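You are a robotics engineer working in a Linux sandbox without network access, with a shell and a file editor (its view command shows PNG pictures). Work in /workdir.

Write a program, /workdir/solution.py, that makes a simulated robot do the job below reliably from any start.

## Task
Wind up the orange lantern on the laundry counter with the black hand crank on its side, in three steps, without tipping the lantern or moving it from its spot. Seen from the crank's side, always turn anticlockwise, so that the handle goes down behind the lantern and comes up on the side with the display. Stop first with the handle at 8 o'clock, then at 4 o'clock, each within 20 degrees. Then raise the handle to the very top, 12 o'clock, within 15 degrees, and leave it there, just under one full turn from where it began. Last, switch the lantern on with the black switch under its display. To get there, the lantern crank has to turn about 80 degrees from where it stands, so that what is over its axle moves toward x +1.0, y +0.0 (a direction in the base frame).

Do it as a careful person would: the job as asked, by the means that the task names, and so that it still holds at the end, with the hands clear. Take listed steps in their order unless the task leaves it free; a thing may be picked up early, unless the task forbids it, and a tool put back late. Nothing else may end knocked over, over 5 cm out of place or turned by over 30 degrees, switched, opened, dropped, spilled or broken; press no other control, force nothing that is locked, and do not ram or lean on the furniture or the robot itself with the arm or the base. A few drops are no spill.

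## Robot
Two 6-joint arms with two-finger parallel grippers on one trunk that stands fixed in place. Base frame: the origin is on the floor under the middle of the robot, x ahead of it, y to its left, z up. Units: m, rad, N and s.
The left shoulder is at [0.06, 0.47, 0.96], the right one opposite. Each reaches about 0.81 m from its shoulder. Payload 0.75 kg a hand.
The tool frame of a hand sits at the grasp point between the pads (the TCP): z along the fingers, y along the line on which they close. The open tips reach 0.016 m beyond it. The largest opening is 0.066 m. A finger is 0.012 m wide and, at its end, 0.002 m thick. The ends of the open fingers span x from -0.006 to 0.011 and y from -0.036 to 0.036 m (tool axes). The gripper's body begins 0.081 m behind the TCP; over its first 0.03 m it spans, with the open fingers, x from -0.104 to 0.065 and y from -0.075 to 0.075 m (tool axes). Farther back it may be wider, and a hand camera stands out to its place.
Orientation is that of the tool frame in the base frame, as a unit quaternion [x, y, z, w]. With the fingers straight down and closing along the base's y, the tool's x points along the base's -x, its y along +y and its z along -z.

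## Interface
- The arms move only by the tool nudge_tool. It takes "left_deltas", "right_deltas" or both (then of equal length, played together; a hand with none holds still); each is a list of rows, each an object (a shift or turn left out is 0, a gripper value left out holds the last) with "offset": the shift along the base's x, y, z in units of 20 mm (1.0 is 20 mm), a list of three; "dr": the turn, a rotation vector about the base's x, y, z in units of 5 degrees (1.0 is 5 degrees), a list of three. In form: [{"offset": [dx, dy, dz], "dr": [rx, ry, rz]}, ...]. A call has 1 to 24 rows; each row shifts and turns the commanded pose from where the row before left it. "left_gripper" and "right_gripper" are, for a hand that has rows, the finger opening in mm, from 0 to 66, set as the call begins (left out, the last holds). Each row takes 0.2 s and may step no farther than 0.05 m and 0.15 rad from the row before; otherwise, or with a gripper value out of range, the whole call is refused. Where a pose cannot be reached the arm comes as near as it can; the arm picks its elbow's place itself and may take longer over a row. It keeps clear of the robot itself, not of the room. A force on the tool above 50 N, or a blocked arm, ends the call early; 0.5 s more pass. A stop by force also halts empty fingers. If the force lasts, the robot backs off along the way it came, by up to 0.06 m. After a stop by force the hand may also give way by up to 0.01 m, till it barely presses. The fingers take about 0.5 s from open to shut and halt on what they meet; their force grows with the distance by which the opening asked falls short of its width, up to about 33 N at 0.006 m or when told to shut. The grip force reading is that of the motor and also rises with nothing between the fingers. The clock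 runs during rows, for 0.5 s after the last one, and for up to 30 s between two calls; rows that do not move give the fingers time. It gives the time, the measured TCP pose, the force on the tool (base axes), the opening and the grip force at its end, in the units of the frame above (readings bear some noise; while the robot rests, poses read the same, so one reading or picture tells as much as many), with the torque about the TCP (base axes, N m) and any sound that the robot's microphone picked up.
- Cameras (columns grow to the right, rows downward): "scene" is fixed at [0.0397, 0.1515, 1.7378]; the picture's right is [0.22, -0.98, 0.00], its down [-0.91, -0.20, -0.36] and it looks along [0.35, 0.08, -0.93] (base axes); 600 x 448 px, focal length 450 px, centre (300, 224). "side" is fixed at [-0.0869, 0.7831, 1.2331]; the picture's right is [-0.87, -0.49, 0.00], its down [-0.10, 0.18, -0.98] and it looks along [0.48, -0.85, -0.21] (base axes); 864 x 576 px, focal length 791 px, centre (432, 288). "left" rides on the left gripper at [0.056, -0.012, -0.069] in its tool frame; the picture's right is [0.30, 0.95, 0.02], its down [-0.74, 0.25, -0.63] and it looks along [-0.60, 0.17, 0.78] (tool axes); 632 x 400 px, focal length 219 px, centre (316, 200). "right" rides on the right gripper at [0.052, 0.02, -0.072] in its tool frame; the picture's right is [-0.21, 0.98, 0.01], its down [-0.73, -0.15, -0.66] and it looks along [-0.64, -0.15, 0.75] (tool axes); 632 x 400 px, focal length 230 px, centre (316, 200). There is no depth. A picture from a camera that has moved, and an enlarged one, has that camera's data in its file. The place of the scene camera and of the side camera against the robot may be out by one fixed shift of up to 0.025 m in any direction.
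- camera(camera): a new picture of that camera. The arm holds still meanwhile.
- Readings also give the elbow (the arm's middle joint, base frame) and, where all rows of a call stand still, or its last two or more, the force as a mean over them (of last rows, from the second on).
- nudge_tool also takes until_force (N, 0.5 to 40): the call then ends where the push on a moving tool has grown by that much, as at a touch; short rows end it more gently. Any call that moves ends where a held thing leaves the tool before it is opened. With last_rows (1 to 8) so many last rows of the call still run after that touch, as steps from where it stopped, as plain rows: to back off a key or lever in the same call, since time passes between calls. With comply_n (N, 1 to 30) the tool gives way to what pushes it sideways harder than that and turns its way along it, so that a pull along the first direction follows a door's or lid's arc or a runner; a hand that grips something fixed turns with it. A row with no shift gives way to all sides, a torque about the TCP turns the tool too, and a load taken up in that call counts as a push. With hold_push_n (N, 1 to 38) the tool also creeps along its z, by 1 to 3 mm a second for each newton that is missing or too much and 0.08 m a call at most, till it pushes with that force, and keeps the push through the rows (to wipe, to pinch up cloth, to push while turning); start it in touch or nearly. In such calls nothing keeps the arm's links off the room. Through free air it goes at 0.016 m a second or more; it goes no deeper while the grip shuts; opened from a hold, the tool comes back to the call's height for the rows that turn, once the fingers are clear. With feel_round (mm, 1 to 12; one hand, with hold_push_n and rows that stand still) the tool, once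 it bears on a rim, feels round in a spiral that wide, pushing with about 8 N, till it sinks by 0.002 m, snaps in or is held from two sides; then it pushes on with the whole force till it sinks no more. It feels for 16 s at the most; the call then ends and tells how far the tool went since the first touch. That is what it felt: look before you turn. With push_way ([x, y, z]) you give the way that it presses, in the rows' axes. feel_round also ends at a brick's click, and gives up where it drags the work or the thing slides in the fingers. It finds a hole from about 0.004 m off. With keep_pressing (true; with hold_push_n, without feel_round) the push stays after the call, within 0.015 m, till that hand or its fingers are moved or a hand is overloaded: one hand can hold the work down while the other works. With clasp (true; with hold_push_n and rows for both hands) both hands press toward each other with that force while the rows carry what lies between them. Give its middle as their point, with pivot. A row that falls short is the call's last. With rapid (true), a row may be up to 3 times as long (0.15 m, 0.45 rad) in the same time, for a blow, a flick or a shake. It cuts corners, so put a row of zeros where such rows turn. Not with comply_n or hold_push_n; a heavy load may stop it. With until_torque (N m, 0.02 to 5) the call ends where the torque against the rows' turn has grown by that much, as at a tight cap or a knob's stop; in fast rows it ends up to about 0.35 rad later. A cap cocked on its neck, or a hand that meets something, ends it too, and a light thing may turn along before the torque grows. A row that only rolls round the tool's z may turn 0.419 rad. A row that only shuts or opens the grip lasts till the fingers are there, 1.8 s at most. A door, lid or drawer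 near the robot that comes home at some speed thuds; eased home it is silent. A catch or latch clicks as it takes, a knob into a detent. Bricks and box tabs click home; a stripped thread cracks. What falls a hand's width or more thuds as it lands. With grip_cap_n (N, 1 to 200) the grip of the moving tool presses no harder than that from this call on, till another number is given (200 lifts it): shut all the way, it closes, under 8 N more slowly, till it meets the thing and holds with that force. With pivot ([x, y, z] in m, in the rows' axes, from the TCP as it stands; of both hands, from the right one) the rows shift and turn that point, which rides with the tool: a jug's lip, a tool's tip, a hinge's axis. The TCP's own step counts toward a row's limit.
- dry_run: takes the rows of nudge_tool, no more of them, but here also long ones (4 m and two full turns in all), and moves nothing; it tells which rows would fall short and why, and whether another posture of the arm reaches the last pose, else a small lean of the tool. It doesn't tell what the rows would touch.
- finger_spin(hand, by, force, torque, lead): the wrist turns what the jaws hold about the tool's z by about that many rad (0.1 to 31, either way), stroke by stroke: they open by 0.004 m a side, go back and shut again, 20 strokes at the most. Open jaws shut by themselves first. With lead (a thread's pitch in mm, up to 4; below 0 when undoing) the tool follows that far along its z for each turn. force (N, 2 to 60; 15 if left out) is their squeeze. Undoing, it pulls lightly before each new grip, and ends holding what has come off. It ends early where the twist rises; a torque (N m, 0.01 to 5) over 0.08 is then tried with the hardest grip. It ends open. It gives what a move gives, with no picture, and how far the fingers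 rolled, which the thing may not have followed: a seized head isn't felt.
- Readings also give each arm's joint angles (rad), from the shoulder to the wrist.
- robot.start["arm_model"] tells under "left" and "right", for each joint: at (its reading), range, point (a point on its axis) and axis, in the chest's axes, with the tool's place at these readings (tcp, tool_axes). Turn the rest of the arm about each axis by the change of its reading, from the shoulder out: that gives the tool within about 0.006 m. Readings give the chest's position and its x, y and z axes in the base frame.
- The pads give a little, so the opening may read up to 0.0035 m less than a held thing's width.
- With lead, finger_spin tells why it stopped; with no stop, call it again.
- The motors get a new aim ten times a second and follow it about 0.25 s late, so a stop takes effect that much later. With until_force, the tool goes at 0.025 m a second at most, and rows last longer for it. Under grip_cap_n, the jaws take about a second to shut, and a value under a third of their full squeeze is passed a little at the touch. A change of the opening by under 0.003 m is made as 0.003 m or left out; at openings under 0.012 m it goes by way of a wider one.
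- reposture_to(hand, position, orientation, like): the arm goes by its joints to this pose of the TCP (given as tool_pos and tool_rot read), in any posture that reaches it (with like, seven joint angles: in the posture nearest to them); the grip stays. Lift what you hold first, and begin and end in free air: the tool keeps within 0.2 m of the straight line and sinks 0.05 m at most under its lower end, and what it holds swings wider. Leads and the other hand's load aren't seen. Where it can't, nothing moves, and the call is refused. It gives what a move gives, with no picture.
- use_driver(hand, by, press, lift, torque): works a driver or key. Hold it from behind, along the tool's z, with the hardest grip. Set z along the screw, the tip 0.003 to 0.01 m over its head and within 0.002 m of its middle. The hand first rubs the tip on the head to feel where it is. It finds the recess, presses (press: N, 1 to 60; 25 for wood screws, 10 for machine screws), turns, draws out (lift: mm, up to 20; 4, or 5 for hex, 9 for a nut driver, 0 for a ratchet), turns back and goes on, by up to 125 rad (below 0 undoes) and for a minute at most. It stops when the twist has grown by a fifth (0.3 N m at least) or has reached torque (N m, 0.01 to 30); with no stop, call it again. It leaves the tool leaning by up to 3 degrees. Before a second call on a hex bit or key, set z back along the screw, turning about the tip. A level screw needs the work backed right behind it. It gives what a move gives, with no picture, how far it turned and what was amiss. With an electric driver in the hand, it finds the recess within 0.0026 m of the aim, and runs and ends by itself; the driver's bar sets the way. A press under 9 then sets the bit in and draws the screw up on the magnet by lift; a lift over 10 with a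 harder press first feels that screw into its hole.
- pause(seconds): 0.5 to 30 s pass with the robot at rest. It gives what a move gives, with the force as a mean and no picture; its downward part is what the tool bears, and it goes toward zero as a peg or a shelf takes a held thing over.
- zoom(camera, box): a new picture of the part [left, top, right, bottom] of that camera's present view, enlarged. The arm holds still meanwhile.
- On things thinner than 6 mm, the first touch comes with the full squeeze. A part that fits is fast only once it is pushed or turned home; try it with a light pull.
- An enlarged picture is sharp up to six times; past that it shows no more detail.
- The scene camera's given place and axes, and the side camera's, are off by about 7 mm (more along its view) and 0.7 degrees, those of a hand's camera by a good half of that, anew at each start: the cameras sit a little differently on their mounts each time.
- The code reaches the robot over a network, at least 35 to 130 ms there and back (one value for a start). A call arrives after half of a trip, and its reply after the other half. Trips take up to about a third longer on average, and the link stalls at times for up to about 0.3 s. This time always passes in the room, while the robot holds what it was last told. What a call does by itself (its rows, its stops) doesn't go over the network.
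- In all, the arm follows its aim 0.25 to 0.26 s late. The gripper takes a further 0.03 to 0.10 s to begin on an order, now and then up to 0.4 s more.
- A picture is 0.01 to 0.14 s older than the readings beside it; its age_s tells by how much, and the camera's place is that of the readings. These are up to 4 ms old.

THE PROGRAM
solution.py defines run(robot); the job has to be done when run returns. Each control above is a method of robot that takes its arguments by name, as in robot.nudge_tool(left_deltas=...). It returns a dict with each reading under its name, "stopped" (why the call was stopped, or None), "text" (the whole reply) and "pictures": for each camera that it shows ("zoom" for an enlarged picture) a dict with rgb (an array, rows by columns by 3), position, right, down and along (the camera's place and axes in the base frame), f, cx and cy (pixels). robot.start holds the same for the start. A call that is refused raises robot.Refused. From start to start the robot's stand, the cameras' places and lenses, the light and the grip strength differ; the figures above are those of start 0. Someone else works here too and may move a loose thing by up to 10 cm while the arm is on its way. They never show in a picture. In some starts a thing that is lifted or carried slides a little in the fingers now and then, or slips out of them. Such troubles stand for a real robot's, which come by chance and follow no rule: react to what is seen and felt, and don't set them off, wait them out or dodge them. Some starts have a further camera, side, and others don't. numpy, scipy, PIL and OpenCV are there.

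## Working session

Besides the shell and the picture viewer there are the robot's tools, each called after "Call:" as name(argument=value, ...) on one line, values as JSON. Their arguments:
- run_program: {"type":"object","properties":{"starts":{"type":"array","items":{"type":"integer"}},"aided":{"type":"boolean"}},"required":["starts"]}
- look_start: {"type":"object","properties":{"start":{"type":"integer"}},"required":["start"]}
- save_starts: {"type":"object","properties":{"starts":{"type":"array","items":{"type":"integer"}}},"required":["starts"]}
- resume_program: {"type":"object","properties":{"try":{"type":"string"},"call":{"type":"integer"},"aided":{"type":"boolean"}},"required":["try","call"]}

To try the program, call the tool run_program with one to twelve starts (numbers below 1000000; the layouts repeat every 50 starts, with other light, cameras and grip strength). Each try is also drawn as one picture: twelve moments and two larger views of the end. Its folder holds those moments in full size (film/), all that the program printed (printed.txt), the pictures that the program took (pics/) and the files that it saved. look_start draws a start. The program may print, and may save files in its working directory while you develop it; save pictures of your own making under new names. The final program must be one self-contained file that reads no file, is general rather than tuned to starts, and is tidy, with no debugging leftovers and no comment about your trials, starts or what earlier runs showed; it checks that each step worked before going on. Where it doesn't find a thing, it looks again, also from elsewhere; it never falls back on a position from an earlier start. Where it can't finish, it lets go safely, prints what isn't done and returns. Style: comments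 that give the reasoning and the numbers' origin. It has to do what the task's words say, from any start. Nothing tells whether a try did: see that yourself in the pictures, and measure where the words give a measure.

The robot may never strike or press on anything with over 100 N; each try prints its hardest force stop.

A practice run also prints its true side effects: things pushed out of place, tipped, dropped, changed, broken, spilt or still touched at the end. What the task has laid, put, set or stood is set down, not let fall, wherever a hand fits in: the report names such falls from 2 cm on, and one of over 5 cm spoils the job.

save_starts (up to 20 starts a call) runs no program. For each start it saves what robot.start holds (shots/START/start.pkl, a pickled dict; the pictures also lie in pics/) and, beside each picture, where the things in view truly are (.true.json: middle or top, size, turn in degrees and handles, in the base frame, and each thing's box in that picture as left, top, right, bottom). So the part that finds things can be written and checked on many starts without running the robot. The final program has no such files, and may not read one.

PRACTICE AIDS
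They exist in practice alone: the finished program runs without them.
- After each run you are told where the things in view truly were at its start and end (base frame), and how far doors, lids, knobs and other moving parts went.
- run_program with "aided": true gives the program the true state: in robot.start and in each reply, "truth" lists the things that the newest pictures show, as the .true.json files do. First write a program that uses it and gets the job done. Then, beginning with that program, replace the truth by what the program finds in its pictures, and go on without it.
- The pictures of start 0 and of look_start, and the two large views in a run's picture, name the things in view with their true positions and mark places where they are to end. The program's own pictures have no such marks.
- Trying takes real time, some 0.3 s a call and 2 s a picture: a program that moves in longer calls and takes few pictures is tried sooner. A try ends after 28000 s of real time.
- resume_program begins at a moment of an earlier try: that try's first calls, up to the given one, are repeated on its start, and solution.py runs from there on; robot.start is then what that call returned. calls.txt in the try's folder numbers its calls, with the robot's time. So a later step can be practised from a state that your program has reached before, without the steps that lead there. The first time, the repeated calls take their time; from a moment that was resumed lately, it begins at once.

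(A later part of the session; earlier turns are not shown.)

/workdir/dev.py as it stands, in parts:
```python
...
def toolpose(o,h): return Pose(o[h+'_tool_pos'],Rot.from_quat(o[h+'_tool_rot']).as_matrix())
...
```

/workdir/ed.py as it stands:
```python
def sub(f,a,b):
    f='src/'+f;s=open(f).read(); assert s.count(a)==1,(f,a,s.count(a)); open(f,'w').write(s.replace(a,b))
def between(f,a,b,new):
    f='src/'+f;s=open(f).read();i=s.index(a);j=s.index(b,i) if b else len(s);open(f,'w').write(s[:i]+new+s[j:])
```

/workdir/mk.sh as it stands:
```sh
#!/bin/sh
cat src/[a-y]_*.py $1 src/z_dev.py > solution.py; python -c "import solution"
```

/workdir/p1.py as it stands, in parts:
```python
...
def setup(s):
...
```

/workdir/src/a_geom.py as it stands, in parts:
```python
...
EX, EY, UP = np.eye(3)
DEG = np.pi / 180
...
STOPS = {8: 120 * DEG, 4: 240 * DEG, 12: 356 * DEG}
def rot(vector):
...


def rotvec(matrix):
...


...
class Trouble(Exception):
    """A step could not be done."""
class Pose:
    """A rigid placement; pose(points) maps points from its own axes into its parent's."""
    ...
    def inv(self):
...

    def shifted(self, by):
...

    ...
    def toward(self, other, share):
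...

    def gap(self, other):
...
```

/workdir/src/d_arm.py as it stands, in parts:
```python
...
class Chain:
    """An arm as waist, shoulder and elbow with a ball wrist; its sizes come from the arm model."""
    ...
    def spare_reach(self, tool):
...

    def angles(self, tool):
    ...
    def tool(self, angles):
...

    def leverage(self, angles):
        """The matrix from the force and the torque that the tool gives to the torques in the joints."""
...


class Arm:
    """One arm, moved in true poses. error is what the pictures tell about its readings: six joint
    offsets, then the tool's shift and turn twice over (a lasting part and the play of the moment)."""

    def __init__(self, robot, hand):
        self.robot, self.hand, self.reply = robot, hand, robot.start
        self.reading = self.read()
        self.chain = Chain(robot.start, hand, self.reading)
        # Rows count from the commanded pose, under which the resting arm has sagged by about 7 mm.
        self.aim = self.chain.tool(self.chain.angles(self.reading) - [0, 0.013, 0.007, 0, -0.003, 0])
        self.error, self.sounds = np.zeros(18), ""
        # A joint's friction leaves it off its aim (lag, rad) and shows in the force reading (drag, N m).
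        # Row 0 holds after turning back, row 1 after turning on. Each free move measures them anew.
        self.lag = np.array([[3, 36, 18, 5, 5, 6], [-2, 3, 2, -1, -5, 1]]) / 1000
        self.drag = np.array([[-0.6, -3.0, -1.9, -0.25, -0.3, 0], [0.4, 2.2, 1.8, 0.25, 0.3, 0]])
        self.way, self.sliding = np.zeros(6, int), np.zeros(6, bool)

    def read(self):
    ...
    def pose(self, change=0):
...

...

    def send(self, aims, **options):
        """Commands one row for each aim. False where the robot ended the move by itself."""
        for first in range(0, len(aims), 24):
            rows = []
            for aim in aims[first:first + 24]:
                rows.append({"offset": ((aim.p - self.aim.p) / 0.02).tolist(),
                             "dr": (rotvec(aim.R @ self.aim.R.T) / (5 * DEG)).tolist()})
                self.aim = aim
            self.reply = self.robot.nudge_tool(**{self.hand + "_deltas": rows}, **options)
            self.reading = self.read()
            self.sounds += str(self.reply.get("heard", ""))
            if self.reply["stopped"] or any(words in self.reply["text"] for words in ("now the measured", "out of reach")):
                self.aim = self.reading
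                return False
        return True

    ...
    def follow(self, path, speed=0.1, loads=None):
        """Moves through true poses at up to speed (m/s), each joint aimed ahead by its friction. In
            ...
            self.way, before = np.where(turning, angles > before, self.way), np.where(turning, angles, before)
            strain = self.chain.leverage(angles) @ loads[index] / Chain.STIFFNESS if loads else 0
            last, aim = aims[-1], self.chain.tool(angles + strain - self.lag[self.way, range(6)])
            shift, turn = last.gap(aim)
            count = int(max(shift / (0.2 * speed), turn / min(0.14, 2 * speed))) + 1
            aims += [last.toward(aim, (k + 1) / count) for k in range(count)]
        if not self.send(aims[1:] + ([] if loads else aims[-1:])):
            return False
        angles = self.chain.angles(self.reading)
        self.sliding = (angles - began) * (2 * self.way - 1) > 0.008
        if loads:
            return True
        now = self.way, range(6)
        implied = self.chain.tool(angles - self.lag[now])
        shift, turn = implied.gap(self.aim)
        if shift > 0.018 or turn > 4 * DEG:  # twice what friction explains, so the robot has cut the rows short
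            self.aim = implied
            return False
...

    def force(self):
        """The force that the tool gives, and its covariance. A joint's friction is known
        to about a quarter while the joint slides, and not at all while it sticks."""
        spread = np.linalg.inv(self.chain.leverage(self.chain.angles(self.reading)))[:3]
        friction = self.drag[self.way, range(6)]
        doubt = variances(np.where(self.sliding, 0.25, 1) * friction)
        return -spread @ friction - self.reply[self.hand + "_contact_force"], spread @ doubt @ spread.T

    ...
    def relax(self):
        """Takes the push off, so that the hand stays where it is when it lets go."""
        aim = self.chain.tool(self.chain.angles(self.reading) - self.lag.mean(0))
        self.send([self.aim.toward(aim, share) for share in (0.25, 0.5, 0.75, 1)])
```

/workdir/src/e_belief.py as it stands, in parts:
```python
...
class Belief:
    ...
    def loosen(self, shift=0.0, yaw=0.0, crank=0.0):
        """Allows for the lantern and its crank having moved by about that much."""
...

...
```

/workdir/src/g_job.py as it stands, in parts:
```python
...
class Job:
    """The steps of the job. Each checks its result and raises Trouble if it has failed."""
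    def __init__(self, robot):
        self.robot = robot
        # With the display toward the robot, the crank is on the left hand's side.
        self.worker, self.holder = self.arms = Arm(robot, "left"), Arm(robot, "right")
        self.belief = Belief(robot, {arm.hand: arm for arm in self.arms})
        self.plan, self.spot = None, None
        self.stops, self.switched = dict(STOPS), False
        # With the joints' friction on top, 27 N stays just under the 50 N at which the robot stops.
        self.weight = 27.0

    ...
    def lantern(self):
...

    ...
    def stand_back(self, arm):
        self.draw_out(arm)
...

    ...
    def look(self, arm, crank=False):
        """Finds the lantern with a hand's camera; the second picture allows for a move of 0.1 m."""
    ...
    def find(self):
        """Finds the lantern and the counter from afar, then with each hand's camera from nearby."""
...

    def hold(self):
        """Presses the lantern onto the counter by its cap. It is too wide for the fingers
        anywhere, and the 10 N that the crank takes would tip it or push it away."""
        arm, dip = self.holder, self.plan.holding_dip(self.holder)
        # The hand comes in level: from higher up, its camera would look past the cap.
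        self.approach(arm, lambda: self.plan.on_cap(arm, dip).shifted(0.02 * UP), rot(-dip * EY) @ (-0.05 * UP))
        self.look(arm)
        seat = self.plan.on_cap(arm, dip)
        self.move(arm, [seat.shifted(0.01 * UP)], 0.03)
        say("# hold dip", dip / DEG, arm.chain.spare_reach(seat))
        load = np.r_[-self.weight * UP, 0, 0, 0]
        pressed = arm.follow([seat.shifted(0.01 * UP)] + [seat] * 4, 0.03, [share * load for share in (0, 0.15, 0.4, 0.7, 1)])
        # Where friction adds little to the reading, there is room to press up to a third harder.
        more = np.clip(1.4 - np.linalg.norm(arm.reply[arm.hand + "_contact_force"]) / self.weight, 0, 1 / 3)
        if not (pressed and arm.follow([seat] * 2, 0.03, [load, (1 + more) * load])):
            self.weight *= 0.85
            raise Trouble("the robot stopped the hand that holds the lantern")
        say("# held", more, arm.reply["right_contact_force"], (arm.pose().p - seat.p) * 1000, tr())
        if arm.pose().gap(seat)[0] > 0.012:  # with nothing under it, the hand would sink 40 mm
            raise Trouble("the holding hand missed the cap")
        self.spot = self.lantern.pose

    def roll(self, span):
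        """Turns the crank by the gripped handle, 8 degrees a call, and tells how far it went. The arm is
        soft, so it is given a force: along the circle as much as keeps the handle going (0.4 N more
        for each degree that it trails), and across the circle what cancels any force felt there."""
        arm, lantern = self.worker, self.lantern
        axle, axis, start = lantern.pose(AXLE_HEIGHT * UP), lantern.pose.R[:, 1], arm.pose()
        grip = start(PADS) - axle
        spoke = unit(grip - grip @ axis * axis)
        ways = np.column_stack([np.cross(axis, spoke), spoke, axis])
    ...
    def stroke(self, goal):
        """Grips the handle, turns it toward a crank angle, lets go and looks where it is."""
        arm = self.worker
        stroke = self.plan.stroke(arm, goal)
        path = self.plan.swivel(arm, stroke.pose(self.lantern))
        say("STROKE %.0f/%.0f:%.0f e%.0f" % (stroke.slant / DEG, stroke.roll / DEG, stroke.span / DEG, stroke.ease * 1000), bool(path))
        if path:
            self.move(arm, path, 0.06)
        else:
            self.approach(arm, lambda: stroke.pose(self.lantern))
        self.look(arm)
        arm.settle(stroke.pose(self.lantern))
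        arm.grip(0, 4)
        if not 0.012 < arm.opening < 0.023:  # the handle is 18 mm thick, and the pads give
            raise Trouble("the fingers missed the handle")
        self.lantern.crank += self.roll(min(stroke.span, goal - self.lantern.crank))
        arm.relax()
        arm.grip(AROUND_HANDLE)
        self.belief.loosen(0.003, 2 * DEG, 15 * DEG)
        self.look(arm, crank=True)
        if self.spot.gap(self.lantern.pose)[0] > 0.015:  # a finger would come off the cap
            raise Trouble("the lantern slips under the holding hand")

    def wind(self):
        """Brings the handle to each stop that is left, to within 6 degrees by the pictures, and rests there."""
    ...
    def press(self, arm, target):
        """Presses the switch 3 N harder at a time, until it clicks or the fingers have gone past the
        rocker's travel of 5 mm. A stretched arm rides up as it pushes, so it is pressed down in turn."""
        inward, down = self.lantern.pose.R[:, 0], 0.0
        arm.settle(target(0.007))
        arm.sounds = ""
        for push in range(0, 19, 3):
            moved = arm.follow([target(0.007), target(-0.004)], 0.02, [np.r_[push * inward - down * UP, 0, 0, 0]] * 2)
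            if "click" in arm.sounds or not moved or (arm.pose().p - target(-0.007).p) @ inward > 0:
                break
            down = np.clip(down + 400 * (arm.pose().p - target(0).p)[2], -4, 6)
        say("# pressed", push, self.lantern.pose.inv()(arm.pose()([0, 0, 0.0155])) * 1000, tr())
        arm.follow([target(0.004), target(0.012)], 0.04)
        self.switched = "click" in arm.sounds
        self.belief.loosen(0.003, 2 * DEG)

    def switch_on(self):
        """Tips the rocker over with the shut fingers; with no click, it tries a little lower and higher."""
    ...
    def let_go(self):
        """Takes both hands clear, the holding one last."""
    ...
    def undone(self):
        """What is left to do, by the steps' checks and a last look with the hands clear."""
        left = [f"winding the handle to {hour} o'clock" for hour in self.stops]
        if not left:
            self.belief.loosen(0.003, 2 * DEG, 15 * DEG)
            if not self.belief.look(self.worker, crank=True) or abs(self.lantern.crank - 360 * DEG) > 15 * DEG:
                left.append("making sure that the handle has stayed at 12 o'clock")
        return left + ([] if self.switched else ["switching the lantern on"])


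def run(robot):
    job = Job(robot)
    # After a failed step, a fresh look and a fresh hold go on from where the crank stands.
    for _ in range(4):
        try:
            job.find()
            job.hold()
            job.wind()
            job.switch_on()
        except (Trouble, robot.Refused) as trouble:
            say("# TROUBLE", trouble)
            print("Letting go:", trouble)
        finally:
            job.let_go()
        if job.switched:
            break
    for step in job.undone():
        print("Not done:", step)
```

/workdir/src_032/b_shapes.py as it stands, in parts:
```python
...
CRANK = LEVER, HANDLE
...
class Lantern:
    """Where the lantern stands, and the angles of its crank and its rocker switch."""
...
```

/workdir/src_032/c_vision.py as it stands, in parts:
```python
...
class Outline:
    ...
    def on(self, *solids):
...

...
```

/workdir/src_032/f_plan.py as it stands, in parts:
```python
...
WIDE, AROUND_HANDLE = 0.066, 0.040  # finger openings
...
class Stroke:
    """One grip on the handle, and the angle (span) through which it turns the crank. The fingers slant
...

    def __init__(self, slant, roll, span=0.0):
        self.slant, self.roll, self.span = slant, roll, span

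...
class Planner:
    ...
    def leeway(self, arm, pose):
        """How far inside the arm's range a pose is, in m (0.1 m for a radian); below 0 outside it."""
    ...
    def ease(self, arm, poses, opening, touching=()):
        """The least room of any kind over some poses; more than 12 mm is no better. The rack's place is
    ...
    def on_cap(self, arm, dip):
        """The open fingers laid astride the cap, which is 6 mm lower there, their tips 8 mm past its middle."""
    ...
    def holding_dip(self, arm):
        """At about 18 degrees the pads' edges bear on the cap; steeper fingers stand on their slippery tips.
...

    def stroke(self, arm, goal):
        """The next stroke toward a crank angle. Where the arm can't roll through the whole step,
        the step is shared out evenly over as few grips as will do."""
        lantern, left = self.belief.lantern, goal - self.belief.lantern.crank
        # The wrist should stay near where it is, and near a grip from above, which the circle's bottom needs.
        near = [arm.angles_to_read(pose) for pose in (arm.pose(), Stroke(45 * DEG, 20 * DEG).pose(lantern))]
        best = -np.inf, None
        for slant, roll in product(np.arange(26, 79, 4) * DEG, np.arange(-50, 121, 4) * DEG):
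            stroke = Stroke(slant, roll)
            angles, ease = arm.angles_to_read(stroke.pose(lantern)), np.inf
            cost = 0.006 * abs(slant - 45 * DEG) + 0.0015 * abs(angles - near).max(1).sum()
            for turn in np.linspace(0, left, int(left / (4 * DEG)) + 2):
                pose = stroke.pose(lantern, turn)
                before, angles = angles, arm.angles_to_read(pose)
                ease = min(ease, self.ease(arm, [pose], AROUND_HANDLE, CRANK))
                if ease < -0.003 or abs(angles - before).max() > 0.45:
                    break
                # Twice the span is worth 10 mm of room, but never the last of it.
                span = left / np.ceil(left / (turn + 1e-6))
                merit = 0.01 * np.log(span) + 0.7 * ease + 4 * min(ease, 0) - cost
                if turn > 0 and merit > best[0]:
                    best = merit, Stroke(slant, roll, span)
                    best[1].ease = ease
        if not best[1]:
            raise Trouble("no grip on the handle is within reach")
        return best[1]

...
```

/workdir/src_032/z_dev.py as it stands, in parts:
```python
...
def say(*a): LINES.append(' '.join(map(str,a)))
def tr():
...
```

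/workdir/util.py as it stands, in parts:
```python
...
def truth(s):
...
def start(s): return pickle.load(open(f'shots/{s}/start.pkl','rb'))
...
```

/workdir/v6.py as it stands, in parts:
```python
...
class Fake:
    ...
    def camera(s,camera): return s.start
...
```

```bash
cd /workdir && head -48 runs/033_start7/trace.txt | cut -c1-330 | sed 's/|| crank 40.0 sw -10.0//'; grep -h "^# held" runs/033*/trace.txt | cut -c1-80;  for d in 033_start7 033_start18; do echo $d; sed -n '/^# press left/,/^# pressed/p' runs/$d/trace.txt | cut -c1-150 | grep -v pic; done
```

```text
   pic 0 q0.80 n94 [41.5 71.6  2. ] [-0.   0.   0.2 -0. ] crank 40.0 sup 0.00 0 chi 0  d[0 0] yaw +0 tilt 0
   pic 1 q0.65 n430 [-1.6  0.8  3. ] [ 0.2  0.1 53.3 -0.8] crank 39.2 sup 0.72 74 chi 4  d[0 0] yaw +0 tilt 0
  5.1 l 13  err [-0.7 -0.7  1.3] [-0.3  0.4  0.1] F [ 12 -12   8] w 0.0659  d[0 0] yaw +0 tilt 0
  8.3 r 13  err [ 0.7 -0.4  0.6] [ 0.   0.3 -0. ] F [11 16  8] w 0.0659  d[0 0] yaw +0 tilt 0
   pic 2 q0.77 n94 [41.4 71.5 -2.8] [0.  0.  3.5 0. ] crank 39.2 sup 0.00 0 chi 0  d[0 0] yaw +0 tilt 0
   pic 3 q0.61 n428 [-1.5  0.8  2.7] [ 0.2  0.1 50.   0.8] crank 40.0 sup 0.50 72 chi 3  d[0 0] yaw +0 tilt 0
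   pic 4 q0.62 n342 [-0.7  0.1  5.1] [ 1.  -1.4  0.6  0. ] crank 40.0 sup 0.61 61 chi 1  d[0 0] yaw +0 tilt 0
#   sweep q0.62 crank 40.0 sup 0.61 61  d[0 0] yaw +0 tilt 0
   pic 5 q0.74 n378 [ 2.8 -0.9 -5. ] [-2.2 -0.9 -0.3 -0.1] crank 39.9 sup 0.75 53 chi 1  d[0 0] yaw +0 tilt 0
 15.8 r 13  err [-0.3  0.1 -1.2] [-0.2 -0.   0.4] F [0 2 7] w 0.0659  d[0 0] yaw +0 tilt 0
   pic 6 q0.81 n185 [-0.5  0.2  0.4] [-0.1 -0.   0.2  0. ] crank 39.9 sup 0.00 0 chi 0  d[0 0] yaw +0 tilt 0
 18.6 r 8  err [-0.7 -1.  -0. ] [-0.4 -0.1  0.3] F [-16 -22  -8] w 0.0659  d[0 0] yaw +0 tilt 0
   pic 7 q0.76 n159 [-0.4 -1.2  0.3] [-0.3  0.3  0.1 -0. ] crank 39.9 sup 0.00 0 chi 1  d[0 0] yaw +0 tilt 0
 20.9 r 5  err [ 0.8 -0.2 -2.5] [ 0.1  0.  -0.2] F [2 3 6] w 0.0659  d[0 0] yaw +0 tilt 0
# hold dip 18.0 0.06389628896295974
 25.1 r 18  err [ 1.6 -0.   0.7] [ 0.3 -0.3 -0.3] F [-1 -2 28] w 0.0659  d[-1  0] yaw +0 tilt 0
NOTE stopped in row 5 (right hand): the force on the tool passed its limit at 50 N (the readings are from after the stop); the commanded pose is now the measured one {'stopped in row 5 (right hand)': 'the force on the tool passed its limit at 50 N (the readings are from after the stop); the commanded pose is now the measured one
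 27.0 r 5  err [0.9 0.8 0.6] [ 0.4 -0.2 -0. ] F [1 4 1] w 0.0659  d[-1  0] yaw +0 tilt 0
# TROUBLE the robot stopped the hand that holds the lantern
 28.4 l 4  err [-1.4  2.6  1. ] [-1.3  2.   0.8] F [-10  11 -12] w 0.0659  d[-1  0] yaw +0 tilt 0
 30.0 l 5  err [ 2.  -0.3 -3.6] [0.3 0.4 0.2] F [ 4 -2  0] w 0.0659  d[-1  0] yaw +0 tilt 0
 31.4 r 4  err [2.2 0.3 3.4] [ 0.4 -0.4 -0.6] F [-3 -7 -9] w 0.0659  d[-1  0] yaw +0 tilt 0
 33.8 r 9  err [ 1.3 -0.7 12.5] [ 1.  -0.9 -0.4] F [ -2  -1 -11] w 0.0659  d[-1  0] yaw +0 tilt 0
 36.6 r 11  err [-0.6 -3.9 13.5] [ 0.6 -1.   0.2] F [ -1  -3 -12] w 0.0659  d[-1  0] yaw +0 tilt 0
   pic 8 q0.76 n94 [41.1 71.4 -6.9] [ 0.   0.  -1.2  0. ] crank 39.9 sup 0.00 0 chi 0  d[-1  0] yaw +0 tilt 0
   pic 9 q0.61 n430 [-1.2  0.9  2.2] [ 0.2  0.1 55.2 -1.4] crank 38.5 sup 0.54 72 chi 3  d[-1  0] yaw +0 tilt 0
 39.7 l 5  err [ 1.7 -3.  -9.3] [0.9 1.  0. ] F [-5  5  1] w 0.0659  d[-1  0] yaw +0 tilt 0
 41.3 r 5  err [-3.1 -1.6 19. ] [ 1.7 -0.9 -0.6] F [ 3  4 10] w 0.0659  d[-1  0] yaw +0 tilt 0
# TROUBLE the right arm was held up on its way
 42.7 l 4  err [ 1.3 -2.7 -8.8] [0.9 1.1 0.3] F [-10  10 -12] w 0.0659  d[-1  0] yaw +0 tilt 0
 44.3 l 5  err [ 1.5 -2.7 -5.4] [ 0.5  0.5 -0.2] F [ 11 -12   7] w 0.0659  d[-1  0] yaw +0 tilt 0
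 45.6 r 4  err [-1.3 -4.3 18. ] [ 1.  -1.2 -0.6] F [ -7 -11  -8] w 0.0659  d[-1  0] yaw +0 tilt 0
 47.2 r 5  err [ 0.6 -0.  -0.2] [-0.1 -0.2  0.5] F [1 2 6] w 0.0659  d[-1  0] yaw +0 tilt 0
   pic 10 q0.76 n94 [41.1 71.5 -2.2] [ 0.   0.  -1.5 -0. ] crank 38.5 sup 0.00 0 chi 0  d[-1  0] yaw +0 tilt 0
   pic 11 q0.58 n424 [-1.3  0.9  2.5] [ 0.2  0.  56.3 -2.2] crank 36.3 sup 0.36 70 chi 3  d[-1  0] yaw +0 tilt 0
 50.3 l 5  err [ 2.  -1.3 -2.6] [0.2 0.  0.2] F [10 -9  3] w 0.0659  d[-1  0] yaw +0 tilt 0
 51.9 r 5  err [ 0.6  0.1 -3.2] [-0.3  0.3  0.2] F [-7 -9 -5] w 0.0659  d[-1  0] yaw +0 tilt 0
   pic 12 q0.76 n94 [41.2 71.4 -2.8] [ 0.   0.  -1.7  0. ] crank 36.3 sup 0.00 0 chi 0  d[-1  0] yaw +0 tilt 0
   pic 13 q0.60 n428 [-1.4  0.9  2.6] [ 0.2  0.1 55.7  2.1] crank 38.4 sup 0.48 71 chi 3  d[-1  0] yaw +0 tilt 0
   pic 14 q0.61 n355 [-5.7  1.1  5.1] [ 0.1 -0.1  0.7  1.7] crank 40.1 sup 0.60 64 chi 0  d[-1  0] yaw +0 tilt 0
#   sweep q0.61 crank 40.1 sup 0.60 64  d[-1  0] yaw +0 tilt 0
   pic 15 q0.74 n375 [1.3 0.6 0.3] [ 0.1 -0.2 -0.5 -0.1] crank 39.9 sup 0.76 51 chi 0  d[-1  0] yaw +0 tilt 0
 59.4 r 13  err [-1.   0.2  0.8] [-1.  -1.2  0.3] F [2 3 8] w 0.0659  d[-1  0] yaw +0 tilt 0
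   pic 16 q0.81 n181 [-0.3 -0.3 -0.5] [-0.1  0.1  0.1  0. ] crank 39.9 sup 0.00 0 chi 0  d[-1  0] yaw +0 tilt 0
 62.2 r 8  err [ -0.8  -1.1 -11.3] [-1.1  0.4  0. ] F [-17 -22  -8] w 0.0659  d[-1  0] yaw +0 tilt 0
   pic 17 q0.78 n228 [ 0.5 -0.5 -0.1] [-0.2  0.1  0.2  0. ] crank 40.0 sup 0.00 0 chi 0  d[-1  0] yaw +0 tilt 0
 63.8 r 2  err [ 0.7  0.1 -1.9] [-0.4 -0.2 -0. ] F [-4 -5  3] w 0.0659  d[-1  0] yaw +0 tilt 0
# hold dip 18.0 0.06392138510610756
# held 0.0 [6.0, 9.7, 36.2] [0.3 1.2 0.2] || crank 40.0 sw -10.0 d[0 0] yaw +0 t
# held 0.2569947920723219 [2.6, 4.6, 38.4] [ 0.6 -0.7  1.3] || crank 40.0 sw -10
# held 0.301172841240019 [2.2, -0.2, 40.6] [1.1 0.4 0.7] || crank 40.0 sw -10.0 
# held 0.3045423628262707 [-0.6, -5.3, 36.7] [0.6 0.3 0.7] || crank 40.0 sw -10.
# held 0.0 [14.4, 16.0, 35.3] [2.4 0.3 1.2] || crank 40.0 sw -10.0 d[-1  0] yaw 
# held 0.019253497071314518 [-1.2, -0.1, 29.9] [0.5 0.1 1.1] || crank 40.0 sw -1
033_start7
# press left [-40.  15. -45.]
242.2 l 8  err [ 6.3  2.7 -3.8] [-0.  -2.   2.4] F [ 12  -8 -12] w 0.0397 || crank 356.5 sw -10.0 d[-2 -1] yaw +1 tilt 0
259.0 l 59  err [-3.6 -3.4 -5.3] [-0.6  3.3 -1.7] F [-4 19  2] w 0.0397 || crank 356.5 sw -10.0 d[-2 -1] yaw +1 tilt 0
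262.2 l 9  err [-2.4  2.3 -8.2] [ 1.4  1.6 -0.5] F [-1 -1  4] w 0.0397 || crank 356.5 sw -10.0 d[-2 -1] yaw +1 tilt 0
264.4 l 3 {'left_gripper': 0} err [ -2.5   2.6 -10.9] [ 1.4  1.7 -0.9] F [ 0 -9  4] w 0.0 || crank 356.5 sw -10.0 d[-2 -1] yaw +1 tilt 0
266.0 l 5  err [-2.   0.7 -6.1] [ 0.5  0.5 -0.6] F [  6 -20  -7] w 0.0 || crank 356.5 sw -10.0 d[-2 -1] yaw +1 tilt 0
267.6 l 2  err [-1.6  0.7 -3. ] [0.4 0.3 0.1] F [  9 -28  -5] w 0.0 || crank 356.5 sw -10.0 d[-2 -1] yaw +1 tilt 0
268.6 l 2  err [-0.5 -0.3  0.2] [-0.2  0.1 -0.2] F [  4 -15  -6] w 0.0 || crank 356.5 sw -10.0 d[-2 -1] yaw +1 tilt 0
269.8 l 3  err [-6.  -7.2  1.3] [-0.2 -0.3 -1. ] F [  6 -29  -4] w 0.0 || crank 356.5 sw -9.8 d[-2 -1] yaw +1 tilt 0
270.7 l 2  err [-5.8 -6.8  1.5] [-0.1 -0.2 -1.2] F [  0 -22   0] w 0.0 || crank 356.5 sw -9.7 d[-2 -1] yaw +1 tilt 0
271.7 l 2  err [-5.2 -6.1  1.9] [ 0.  -0.1 -1.2] F [ -3 -17   0] w 0.0 || crank 356.5 sw -9.5 d[-2 -1] yaw +1 tilt 0
272.7 l 2  err [-5.1 -5.9  2.1] [ 0.  -0.1 -1.2] F [ -3 -24   0] w 0.0 || crank 356.5 sw -9.2 d[-2 -1] yaw +1 tilt 0
273.9 l 2  err [-5.  -5.8  2.1] [ 0.1 -0.1 -1.2] F [ -6 -18   0] w 0.0 || crank 356.5 sw -9.0 d[-2 -1] yaw +1 tilt 0
NOTE None {'heard': 'click'}
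274.9 l 2  err [-1.4 -1.6  4.5] [-0.1 -0.1 -0.5] F [ -2 -30   0] w 0.0 || crank 356.5 sw 10.0 d[-2 -1] yaw +2 tilt 0
# pressed 15 [-53.    0.2  61.9] || crank 356.5 sw 10.0 d[-2 -1] yaw +2 tilt 0
033_start18
# press left [-50.  15. -15.]
177.6 l 7  err [-1.3 -1.  -1.8] [ 0.4  0.  -0.2] F [  7 -14  -4] w 0.0398 || crank 355.7 sw -10.0 d[1 0] yaw +0 tilt 0
182.0 l 15  err [ 1.  -0.4  0.9] [-0.1 -0.1 -0. ] F [-2 18  2] w 0.0398 || crank 355.7 sw -10.0 d[1 0] yaw +0 tilt 0
185.1 l 8  err [-0.3  0.6 -1.1] [ 0.1 -0.2 -0.1] F [-6 17  2] w 0.0398 || crank 355.7 sw -10.0 d[1 0] yaw +0 tilt 0
187.3 l 3 {'left_gripper': 0} err [ 0.7 -1.1 -1.3] [ 0.5 -0.2 -0.2] F [-4 18  2] w 0.0 || crank 355.7 sw -10.0 d[1 0] yaw +0 tilt 0
188.7 l 4  err [ 0.5 -0.1 -8.3] [0.7 0.1 0.1] F [  4 -20  -7] w 0.0 || crank 355.7 sw -10.0 d[1 0] yaw +0 tilt 0
190.4 l 2  err [ 0.4 -0.3 -1.8] [0.  0.1 0. ] F [  5 -20  -8] w 0.0 || crank 355.7 sw -10.0 d[1 0] yaw +0 tilt 0
191.6 l 3  err [-7.2 -6.6 -3. ] [-0.1  0.4 -1. ] F [  2 -22  -8] w 0.0 || crank 355.7 sw -9.7 d[1 0] yaw +0 tilt 0
192.6 l 2  err [-7.1 -6.4 -3. ] [ 0.   0.1 -1.3] F [  2 -26  -3] w 0.0 || crank 355.7 sw -9.4 d[1 0] yaw +0 tilt 0
193.6 l 2  err [-7.1 -6.4 -3. ] [ 0.   0.1 -1.3] F [  0 -24  -5] w 0.0 || crank 355.7 sw -9.3 d[1 0] yaw +0 tilt 0
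194.6 l 2  err [-7.  -6.3 -2.9] [ 0.1  0.1 -1.4] F [ -3 -16  -5] w 0.0 || crank 355.7 sw -8.9 d[1 0] yaw +0 tilt 0
NOTE None {'heard': 'click'}
195.6 l 2  err [-0.8 -1.   9.2] [-0.8 -0.8 -0.4] F [ -5 -14  -5] w 0.0 || crank 355.7 sw 10.0 d[1 0] yaw +0 tilt 0
# pressed 12 [-52.1  -0.2  66.7] || crank 355.7 sw 10.0 d[1 0] yaw +0 tilt 0
```

```bash
cd /workdir && cat > k7.py <<'E'
from p1 import *
import re,glob
LAG=np.array([[3, 36, 18, 5, 5, 6], [-2, 3, 2, -1, -5, 1]])/1000
data=[]
r=Fake(0);CH={h:Arm(r,h).chain for h in('left','right')}
for d in sorted(glob.glob('runs/02[89]_*')+glob.glob('runs/03*')):
    log=[e for e in pickle.load(open(d+'/log.pkl','rb')) if 'o' in e]
    if d.endswith('031_start9') or any(e['o']['stopped'] or 'now the meas' in e['o']['text'] or 'out of reach' in e['o']['text'] for e in log): print('skip',d);continue
    for h in CH:
        l=[e for e in log if e['hand']==h]
        data.append((d,h,[(Pose(*a['cmd']),a['way'],CH[h].angles(toolpose(a['o'],h)),a['o']['time_s']) for a,b in zip(l,l[1:]) if (a['lag']!=b['lag']).any()]))
def ev(g,spread,ga,show=False):
    E=[];W=[]
    for d,h,seq in data:
        c=CH[h];lag=LAG.copy();dp=np.zeros(3);dR=np.eye(3)
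        for cmd,way,q,t in seq:
            aim=Pose(cmd.p+dp,cmd.R@dR);now=way,range(6)
            E.append(c.tool(q-lag[now]).gap(aim));W.append((d,h,t))
            if spread is None: lag[now]+=g*(np.clip(q-c.angles(aim),-.06,.06)-lag[now])
            else: lag[now]+=g*(np.clip(q-c.angles(aim),LAG[now]-spread,LAG[now]+spread)-lag[now])
            aim=aim.toward(c.tool(q-lag[now]),ga);dp=aim.p-cmd.p;dR=cmd.R.T@aim.R
    E=np.array(E)*[1000,1/DEG]
    print(g,None if spread is None else (spread*1000).astype(int),ga,'mm',np.percentile(E[:,0],[50,90,99,100]).round(1),'deg',np.percentile(E[:,1],[50,90,99,100]).round(2),W[E[:,0].argmax()])
np.set_printoptions(precision=2)
ev(.6,None,0)
for sp in ([10,25,20,8,8,8],[6,20,12,5,5,5],[20,30,30,15,15,15]):
    for g in (.3,.6):
        for ga in (0,.15,.3,.5): ev(g,np.array(sp)/1000,ga)
ev(0,None,.3)
E
python k7.py
```

```text
skip runs/029_start2
skip runs/030_start2
skip runs/031_start9
skip runs/033_start7
0.6 None 0 mm [ 1.8  4.6 10.8 14.5] deg [0.41 0.84 1.8  2.96] ('runs/031_start12', 'left', 256.4)
0.3 [10 25 20  8  8  8] 0 mm [ 2.   5.1  9.7 12. ] deg [0.43 0.78 1.09 1.47] ('runs/032_start8', 'left', 173.2)
0.3 [10 25 20  8  8  8] 0.15 mm [ 1.8  4.6  9.5 12.2] deg [0.39 0.71 1.04 1.38] ('runs/032_start8', 'left', 173.2)
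0.3 [10 25 20  8  8  8] 0.3 mm [ 1.8  4.4  9.4 12.1] deg [0.37 0.7  1.04 1.42] ('runs/032_start8', 'left', 173.2)
0.3 [10 25 20  8  8  8] 0.5 mm [ 1.7  4.5  9.  11.8] deg [0.37 0.71 1.03 1.46] ('runs/032_start8', 'left', 173.2)
0.6 [10 25 20  8  8  8] 0 mm [ 1.8  4.5 10.5 13.5] deg [0.42 0.78 1.21 1.53] ('runs/032_start8', 'left', 173.2)
0.6 [10 25 20  8  8  8] 0.15 mm [ 1.8  4.4 10.5 13.4] deg [0.39 0.72 1.14 1.42] ('runs/032_start8', 'left', 173.2)
0.6 [10 25 20  8  8  8] 0.3 mm [ 1.7  4.4 10.4 13.1] deg [0.38 0.73 1.1  1.41] ('runs/032_start8', 'left', 173.2)
0.6 [10 25 20  8  8  8] 0.5 mm [ 1.7  4.5 10.4 12.8] deg [0.38 0.74 1.09 1.39] ('runs/032_start8', 'left', 173.2)
0.3 [ 6 20 12  5  5  5] 0 mm [ 2.   5.2  9.7 12.1] deg [0.45 0.79 1.08 1.46] ('runs/028_start6', 'left', 44.1)
0.3 [ 6 20 12  5  5  5] 0.15 mm [ 1.8  4.6  9.5 12. ] deg [0.38 0.71 1.03 1.37] ('runs/032_start8', 'left', 173.2)
0.3 [ 6 20 12  5  5  5] 0.3 mm [ 1.8  4.5  9.4 11.9] deg [0.37 0.7  1.02 1.4 ] ('runs/032_start8', 'left', 173.2)
0.3 [ 6 20 12  5  5  5] 0.5 mm [ 1.7  4.5  9.  11.6] deg [0.36 0.7  1.01 1.42] ('runs/032_start8', 'left', 173.2)
0.6 [ 6 20 12  5  5  5] 0 mm [ 1.8  4.5 10.5 13.2] deg [0.43 0.78 1.18 1.36] ('runs/032_start8', 'left', 173.2)
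0.6 [ 6 20 12  5  5  5] 0.15 mm [ 1.7  4.4 10.6 12.9] deg [0.39 0.73 1.12 1.34] ('runs/032_start8', 'left', 173.2)
0.6 [ 6 20 12  5  5  5] 0.3 mm [ 1.7  4.4 10.4 12.6] deg [0.36 0.71 1.09 1.34] ('runs/032_start8', 'left', 173.2)
0.6 [ 6 20 12  5  5  5] 0.5 mm [ 1.7  4.5 10.1 12.3] deg [0.36 0.71 1.11 1.44] ('runs/032_start8', 'left', 173.2)
0.3 [20 30 30 15 15 15] 0 mm [ 2.   5.   9.7 12.3] deg [0.43 0.77 1.15 1.47] ('runs/032_start8', 'left', 173.2)
0.3 [20 30 30 15 15 15] 0.15 mm [ 1.8  4.6  9.6 12.6] deg [0.4  0.71 1.05 1.4 ] ('runs/032_start8', 'left', 173.2)
0.3 [20 30 30 15 15 15] 0.3 mm [ 1.8  4.5  9.4 12.6] deg [0.38 0.72 1.02 1.44] ('runs/032_start8', 'left', 173.2)
0.3 [20 30 30 15 15 15] 0.5 mm [ 1.7  4.6  9.1 12.3] deg [0.38 0.72 1.03 1.49] ('runs/032_start8', 'left', 173.2)
0.6 [20 30 30 15 15 15] 0 mm [ 1.8  4.6 10.4 14.3] deg [0.41 0.8  1.25 1.67] ('runs/032_start8', 'left', 173.2)
0.6 [20 30 30 15 15 15] 0.15 mm [ 1.8  4.5 10.5 14.2] deg [0.4  0.75 1.17 1.58] ('runs/032_start8', 'left', 173.2)
0.6 [20 30 30 15 15 15] 0.3 mm [ 1.7  4.5 10.4 14. ] deg [0.39 0.76 1.14 1.58] ('runs/032_start8', 'left', 173.2)
0.6 [20 30 30 15 15 15] 0.5 mm [ 1.7  4.7 10.3 13.8] deg [0.39 0.77 1.17 1.55] ('runs/032_start8', 'left', 173.2)
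0 None 0.3 mm [ 2.2  5.3  8.8 10.9] deg [0.4  0.72 0.99 1.15] ('runs/028_start6', 'left', 44.1)
```

```bash
cd /workdir && cat > e1.py <<'E'
from ed import *
sub('d_arm.py','''    offsets, then the tool's shift and turn twice over (a lasting part and the play of the moment)."""
''','''    offsets, then the tool's shift and turn twice over (a lasting part and the play of the moment)."""

    # A joint's friction leaves it off its aim (LAG, rad) and shows in the force reading (DRAG, N m), as
    # measured in free air. Row 0 holds after turning back, row 1 after turning on. Each free move refines them.
    LAG = np.array([[3, 36, 18, 5, 5, 6], [-2, 3, 2, -1, -5, 1]]) / 1000
    LAG_SCATTER = np.array([6, 20, 12, 5, 5, 5]) / 1000
    DRAG = np.array([[-0.6, -3.0, -1.9, -0.25, -0.3, 0], [0.4, 2.2, 1.8, 0.25, 0.3, 0]])
''')
between('d_arm.py',"        # A joint's friction leaves it off its aim (lag, rad)","        self.way, self.sliding","        self.lag, self.drag = self.LAG.copy(), self.DRAG.copy()\n")
sub('d_arm.py','''                self.aim = self.reading
''','''                self.aim = self.resting_aim()
''')
sub('d_arm.py','''    def send(self, aims''','''    def resting_aim(self):
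        """The aim under which the arm stays where it is and pushes on nothing."""
        return self.chain.tool(self.chain.angles(self.reading) - self.lag.mean(0))

    def send(self, aims''')
sub('d_arm.py','''        aim = self.chain.tool(self.chain.angles(self.reading) - self.lag.mean(0))
        self.send([self.aim.toward(aim, share) for share in (0.25, 0.5, 0.75, 1)])''','''        self.send([self.aim.toward(self.resting_aim(), share) for share in (0.25, 0.5, 0.75, 1)])''')
between('d_arm.py','''        angles = self.chain.angles(self.reading)
        self.sliding =''','''    def force(self):''','''        self.sliding = (self.chain.angles(self.reading) - began) * (2 * self.way - 1) > 0.008
        return bool(loads) or self.arrived()

    def arrived(self):
        """Whether a free move has ended where it should. What is left over refines the friction's figures
        and the aim, which the robot doesn't report and which is only added up from the rows."""
        angles, now = self.chain.angles(self.reading), (self.way, range(6))
        implied = self.chain.tool(angles - self.lag[now])
        shift, turn = implied.gap(self.aim)
        if shift > 0.02 or turn > 3 * DEG:  # twice what friction explains
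            self.aim = implied
            return False
        excess = np.clip(angles - self.chain.angles(self.aim) - self.LAG[now], -self.LAG_SCATTER, self.LAG_SCATTER)
        self.lag[now] += 0.4 * (self.LAG[now] + excess - self.lag[now])
        self.aim = self.aim.toward(self.chain.tool(angles - self.lag[now]), 0.4)
        if self.sliding[1:3].all():
            spread = np.linalg.inv(self.chain.leverage(angles))[:3, :3]
            self.drag[self.way[:3], range(3)] += 0.3 * np.clip(np.linalg.solve(spread, self.force()[0]), -1, 1)
        return True

''')
between('g_job.py','''        load = np.r_[-self.weight * UP, 0, 0, 0]''','''        if arm.pose().gap(seat)[0] > 0.012''','''        self.bear_down([seat.shifted(0.01 * UP)] + [seat] * 4, (0, 0.15, 0.4, 0.7, 1))
        say("# held", arm.reply["right_contact_force"], (arm.pose().p - seat.p) * 1000, tr())
''')
sub('g_job.py','''    def hold(self):''','''    def bear_down(self, path, shares):
        """Presses the holding hand down at each pose of a path, with a share of the weight."""
        if not self.holder.follow(path, 0.03, [np.r_[-share * self.weight * UP, 0, 0, 0] for share in shares]):
            self.weight *= 0.85
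            raise Trouble("the robot stopped the hand that holds the lantern")

    def hold(self):''')
sub('g_job.py','''        if self.spot.gap(self.lantern.pose)[0] > 0.015:  # a finger would come off the cap
            raise Trouble("the lantern slips under the holding hand")
''','''        slip = self.spot.gap(self.lantern.pose)[0]
        if slip > 0.015:  # a finger would come off the cap
            raise Trouble("the lantern slips under the holding hand")
        if slip > 0.004:  # more than the pictures' error
            say("# harder", slip * 1000, tr())
            self.bear_down([self.holder.pose()] * 2, (1, 1.25))
''')
sub('g_job.py','range(0, 19, 3)','range(0, 28, 3)')
sub('g_job.py','[2], -4, 6)','[2], 0, 6)')
sub('g_job.py','27 N stays just under','27 N stays under')
E
python e1.py; cat > o13.py <<'E'

def run(robot):
    job = Job(robot)
    job.find(); job.hold()
    arm=job.holder; c=job.lantern.pose.p; seat=arm.pose()
    def at(a): return Pose(c)@Pose(R=rot(a*DEG*UP))@Pose(-c)@seat
    for share,angs in ((0.5,[0,5,10,15,20,25]),(0.5,[25,20,15,10,5,0]),(1,[0,5,10,15,20,25]),(1,[25,20,15,10,5,0])):
        for a,b in zip(angs,angs[1:]):
            print(a,b,round(arm.chain.spare_reach(at(b)),3),end=' ')
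            job.bear_down([at(a),at(b)],(share,share)); robot.camera(camera='scene'); print(np.round(arm.reply['right_contact_force']),tr()[22:])
    job.let_go()
E
./mk.sh o13.py
```

```text
(no output)
```

Call:
run_program(starts=[13], aided=true)

```text
start 13: the program ran to its end; ended at 57 s after 59 calls; force stops 0; side effects: none; picture: runs/034_start13/film.png
truly, at the start (base frame, m): lantern crank middle [0.546, -0.074, 0.987], turned to 40.0 degrees (shut 0.0, open 360.0); lantern switch middle [0.454, -0.057, 0.925], turned to -10.0 degrees (shut -10.0, open 10.0); wind-up lantern middle [0.485, -0.095, 0.991], turned -141.0 degrees; canvas shoe middle [0.421, -0.443, 0.917], turned -8.0 degrees; shoe dryer button middle [0.519, -0.49, 0.9], slid to -0.0 (shut 0.0, open 0.003); hand towel middle [0.583, 0.37, 0.942], its own corners [[0.41, 0.362, 0.824], [0.732, 0.345, 0.814], [0.746, 0.36, 0.846], [0.433, 0.407, 0.825]], 12% lying open
truly, at the end (base frame, m): lantern crank middle [0.541, -0.077, 0.987], turned to 40.1 degrees (shut 0.0, open 360.0); lantern switch middle [0.449, -0.06, 0.925], turned to -10.0 degrees (shut -10.0, open 10.0); wind-up lantern middle [0.48, -0.099, 0.991], turned -141.0 degrees; canvas shoe middle [0.421, -0.443, 0.917], turned -8.0 degrees; shoe dryer button middle [0.519, -0.49, 0.9], slid to -0.0 (shut 0.0, open 0.003); tea towel middle [0.711, 0.274, 1.194], its own corners [[0.567, 0.284, 1.091], [0.838, 0.246, 1.1], [0.85, 0.275, 1.093], [0.58, 0.302, 1.102]], 12% lying open; hand towel middle [0.583, 0.37, 0.942], its own corners [[0.41, 0.362, 0.824], [0.732, 0.345, 0.814], [0.746, 0.36, 0.846], [0.433, 0.407, 0.825]], 12% lying open
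truly, parts that move: lantern crank turns from 0 (shut) to 360 (open) degrees: 40 at the start, 40 to 40.1 on the way, 40.1 at the end; lantern switch turns from -10 (shut) to 10 (open) degrees: -10 at the start, -10 to -10 on the way, -10 at the end; shoe dryer button slides from 0 (shut) to 3 (open) mm: -0 at the start, -0 to -0 on the way, -0 at the end
0 5 0.152 [-11.  -6.  10.]  d[ 0 -1] yaw +4 tilt 0
5 10 0.15 [-11.  -6.  11.]  d[ 1 -1] yaw +8 tilt 0
10 15 0.145 [-11.  -6.  10.]  d[ 0 -2] yaw +13 tilt 0
15 20 0.139 [-6. -2. 14.]  d[ 1 -3] yaw +16 tilt 0
20 25 0.132 [-12.  -6.  10.]  d[ 1 -4] yaw +21 tilt 0
25 20 0.139 [14.  6. 14.]  d[-1 -3] yaw +16 tilt 0
20 15 0.145 [11.  5. 13.]  d[-2 -3] yaw +12 tilt 0
15 10 0.15 [11.  5. 14.]  d[-2 -2] yaw +7 tilt 0
10 5 0.152 [10.  6. 15.]  d[-3 -3] yaw +3 tilt 0
5 0 0.153 [ 6.  4. 12.]  d[-4 -3] yaw +0 tilt 0
0 5 0.152 [-17. -11.  20.]  d[-4 -4] yaw +5 tilt 0
5 10 0.15 [-18. -10.  21.]  d[-2 -6] yaw +10 tilt 0
10 15 0.145 [-19. -12.  22.]  d[-1 -7] yaw +14 tilt 0
15 20 0.139 [-16.  -8.  22.]  d[ 0 -8] yaw +19 tilt 0
20 25 0.132 [-18. -11.  20.]  d[ 0 -8] yaw +24 tilt 0
25 20 0.139 [18.  9. 30.]  d[-1 -6] yaw +20 tilt 0
20 15 0.145 [14.  6. 28.]  d[-2 -5] yaw +15 tilt 0
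15 10 0.15 [16.  7. 28.]  d[-4 -4] yaw +10 tilt 0
10 5 0.152 [14.  7. 30.]  d[-4 -3] yaw +6 tilt 0
5 0 0.153 [14. 12. 31.]  d[-4 -3] yaw +0 tilt 0
{'tilt': 0, 'back': 0, 'top': 40.1, 'shift': 8, 'yaw': 24.0, 't': 57.2} || crank 40.1 sw -10.0 d[-5 -4] yaw +0 tilt 0 [] []
```

```bash
cd /workdir && cat > e1.py <<'E'
from ed import *
sub('f_plan.py','''    def __init__(self, slant, roll, span=0.0):''','''    GRIPS = list(product(np.arange(26, 79, 4) * DEG, np.arange(-50, 121, 4) * DEG))

    def __init__(self, slant, roll, span=0.0):''')
sub('f_plan.py','for slant, roll in product(np.arange(26, 79, 4) * DEG, np.arange(-50, 121, 4) * DEG):','for slant, roll in Stroke.GRIPS:')
sub('f_plan.py','''    def stroke(self, arm, goal):''','''    def in_reach(self, arm):
        """Whether there is room for a short stroke all along the rest of the handle's circle."""
        def room(lantern, grip):
            return self.ease(arm, [Stroke(*grip).pose(lantern, turn * DEG) for turn in (0, 6, 12)], AROUND_HANDLE, CRANK)
        now = self.belief.lantern
        return all(any(room(Lantern(now.pose, crank), grip) > 0 for grip in Stroke.GRIPS)
                   for crank in np.arange(now.crank, 345 * DEG, 20 * DEG))

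    def stroke(self, arm, goal):''')
E
python e1.py; ./mk.sh; cat > k8.py <<'E'
from p1 import *
for s in map(int,sys.argv[1:]):
    r,J,B,P=setup(s);L=J.worker;H=J.holder;seat=P.on_cap(H,P.holding_dip(H));r.start['left_opening']=0.04;spot=B.lantern.pose
    for by in (0,8,16,24):
        B.lantern.pose=spot@Pose(R=rot(by*DEG*UP));H.reading=B.lantern.pose@spot.inv()@seat;q=H.chain.angles(H.reading);H.aim=H.chain.tool(q+H.chain.leverage(q)@[0,0,-27,0,0,0]/Chain.STIFFNESS)
        t=time.time();ok=P.in_reach(L);t=time.time()-t
        v=[max(P.ease(L,[Stroke(*g).pose(Lantern(B.lantern.pose,c*DEG),k*DEG) for k in (0,6,12)],0.04,CRANK) for g in Stroke.GRIPS) for c in range(40,345,40)]
        print(s,int(truth(s)['wind-up lantern']['yaw']),by,ok,'%.1fs'%t,(np.array(v)*1000).round().astype(int),flush=True)
        if min(v)>0.003: break
E
python k8.py 13 9 12 20 26 27 28 6 17 > o1.txt & python k8.py 0 1 2 3 4 7 23 24 25 29 > o2.txt; wait; cat o1.txt o2.txt
```

```text
13 -141 0 False 0.6s [ 5  0 -4  2  6  8  7  7]
13 -141 8 False 0.7s [ 9  1 -2  3  6 11 12 11]
13 -141 16 True 2.6s [ 9  4  1  3  6 12 12 12]
13 -141 24 True 2.4s [11  6  3  3  6 12 12 12]
9 -89 0 True 0.7s [12 11  6  4  9 12 12 12]
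12 -139 0 True 0.3s [12 12 10  6 10 10 11  9]
20 -147 0 True 0.5s [12  7  9  4 10 12 12 12]
26 -138 0 True 0.3s [12 12 10  5 10 10  8  5]
27 -142 0 True 0.5s [12 11 11  4 10 12 12 12]
28 -125 0 True 0.2s [ 9 10 10  8 10 10 12 12]
6 -126 0 True 0.2s [ 8 10 10  7 10 10  9  8]
17 -137 0 True 0.2s [12 11 10  9 10 10 10  9]
0 -89 0 True 0.6s [12 12 12  4  6 12 12 12]
1 -94 0 True 0.1s [12 12 11  9 10 12 12 12]
2 -37 0 True 0.2s [12 12 11  7 10 12 12 12]
3 -91 0 True 0.6s [12 11 12  4  8 12 12 12]
4 -41 0 True 0.2s [12 12 12  5 10 12 12 12]
7 -36 0 True 0.2s [12 12 12  5 10 12 12 12]
23 -83 0 True 0.1s [12 12 12  7 10 12 12 12]
24 -91 0 True 0.1s [12 12 12  5  8 12 12 12]
25 -35 0 True 0.2s [12 12 12  6 10 12 12 12]
29 -92 0 True 0.9s [12 10 10  4  8 12 12 12]
```

```bash
cd /workdir && cat > e1.py <<'E'
from ed import *
sub('f_plan.py','grip) > 0 for grip','grip) > 0.001 for grip')
sub('g_job.py','self.stops, self.switched = dict(STOPS), False','self.stops, self.switched, self.askew = dict(STOPS), False, 0.0')
sub('g_job.py','''    def roll(self, span):''','''    def turn_lantern(self, by):
        """Turns the lantern on its spot with the holding hand, by 8 degrees at the most, and looks how far it went."""
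        spot, seat, by = self.lantern.pose, self.holder.pose(), np.clip(by, -8 * DEG, 8 * DEG)
        places = [spot @ Pose(R=rot(share * by * UP)) for share in (0, 0.5, 1)]
        path = [place @ spot.inv() @ seat for place in places]
        if self.plan.leeway(self.holder, path[-1]) < 0:
            return
        self.bear_down(path, (1, 1, 1))
        self.lantern.pose = places[-1]
        self.belief.loosen(0.003, 4 * DEG)
        self.look(self.worker)
        self.spot = self.lantern.pose
        self.askew += rotvec(spot.R.T @ self.spot.R)[2]
        say("# turned", self.askew / DEG, tr())

    def bring_in_reach(self):
        """Where the crank faces so far away that part of its circle is out of reach, turns it toward
        the working arm. That is undone at the end, and stays under the 30 degrees that count as out of place."""
        for _ in range(3):
            if abs(self.askew) > 19 * DEG or self.plan.in_reach(self.worker):
                return
            x, y, _ = self.lantern.pose.inv()(self.worker.chain.shoulder)
            self.turn_lantern(np.arctan2(-x, y))

    def straighten(self):
        for _ in range(4):
            if abs(self.askew) > 3 * DEG:
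                self.stand_back(self.worker)
                self.turn_lantern(-self.askew)

    def roll(self, span):''')
sub('g_job.py','''            job.wind()
            job.switch_on()
''','''            job.bring_in_reach()
            job.wind()
            job.switch_on()
            job.straighten()
''')
sub('g_job.py','''        return left + ([] if self.switched else ["switching the lantern on"])
''','''        if not self.switched:
            left.append("switching the lantern on")
        if abs(self.askew) > 5 * DEG:
            left.append("turning the lantern back to face as it did")
        return left
''')
E
python e1.py; ./mk.sh
```

```text
(no output)
```

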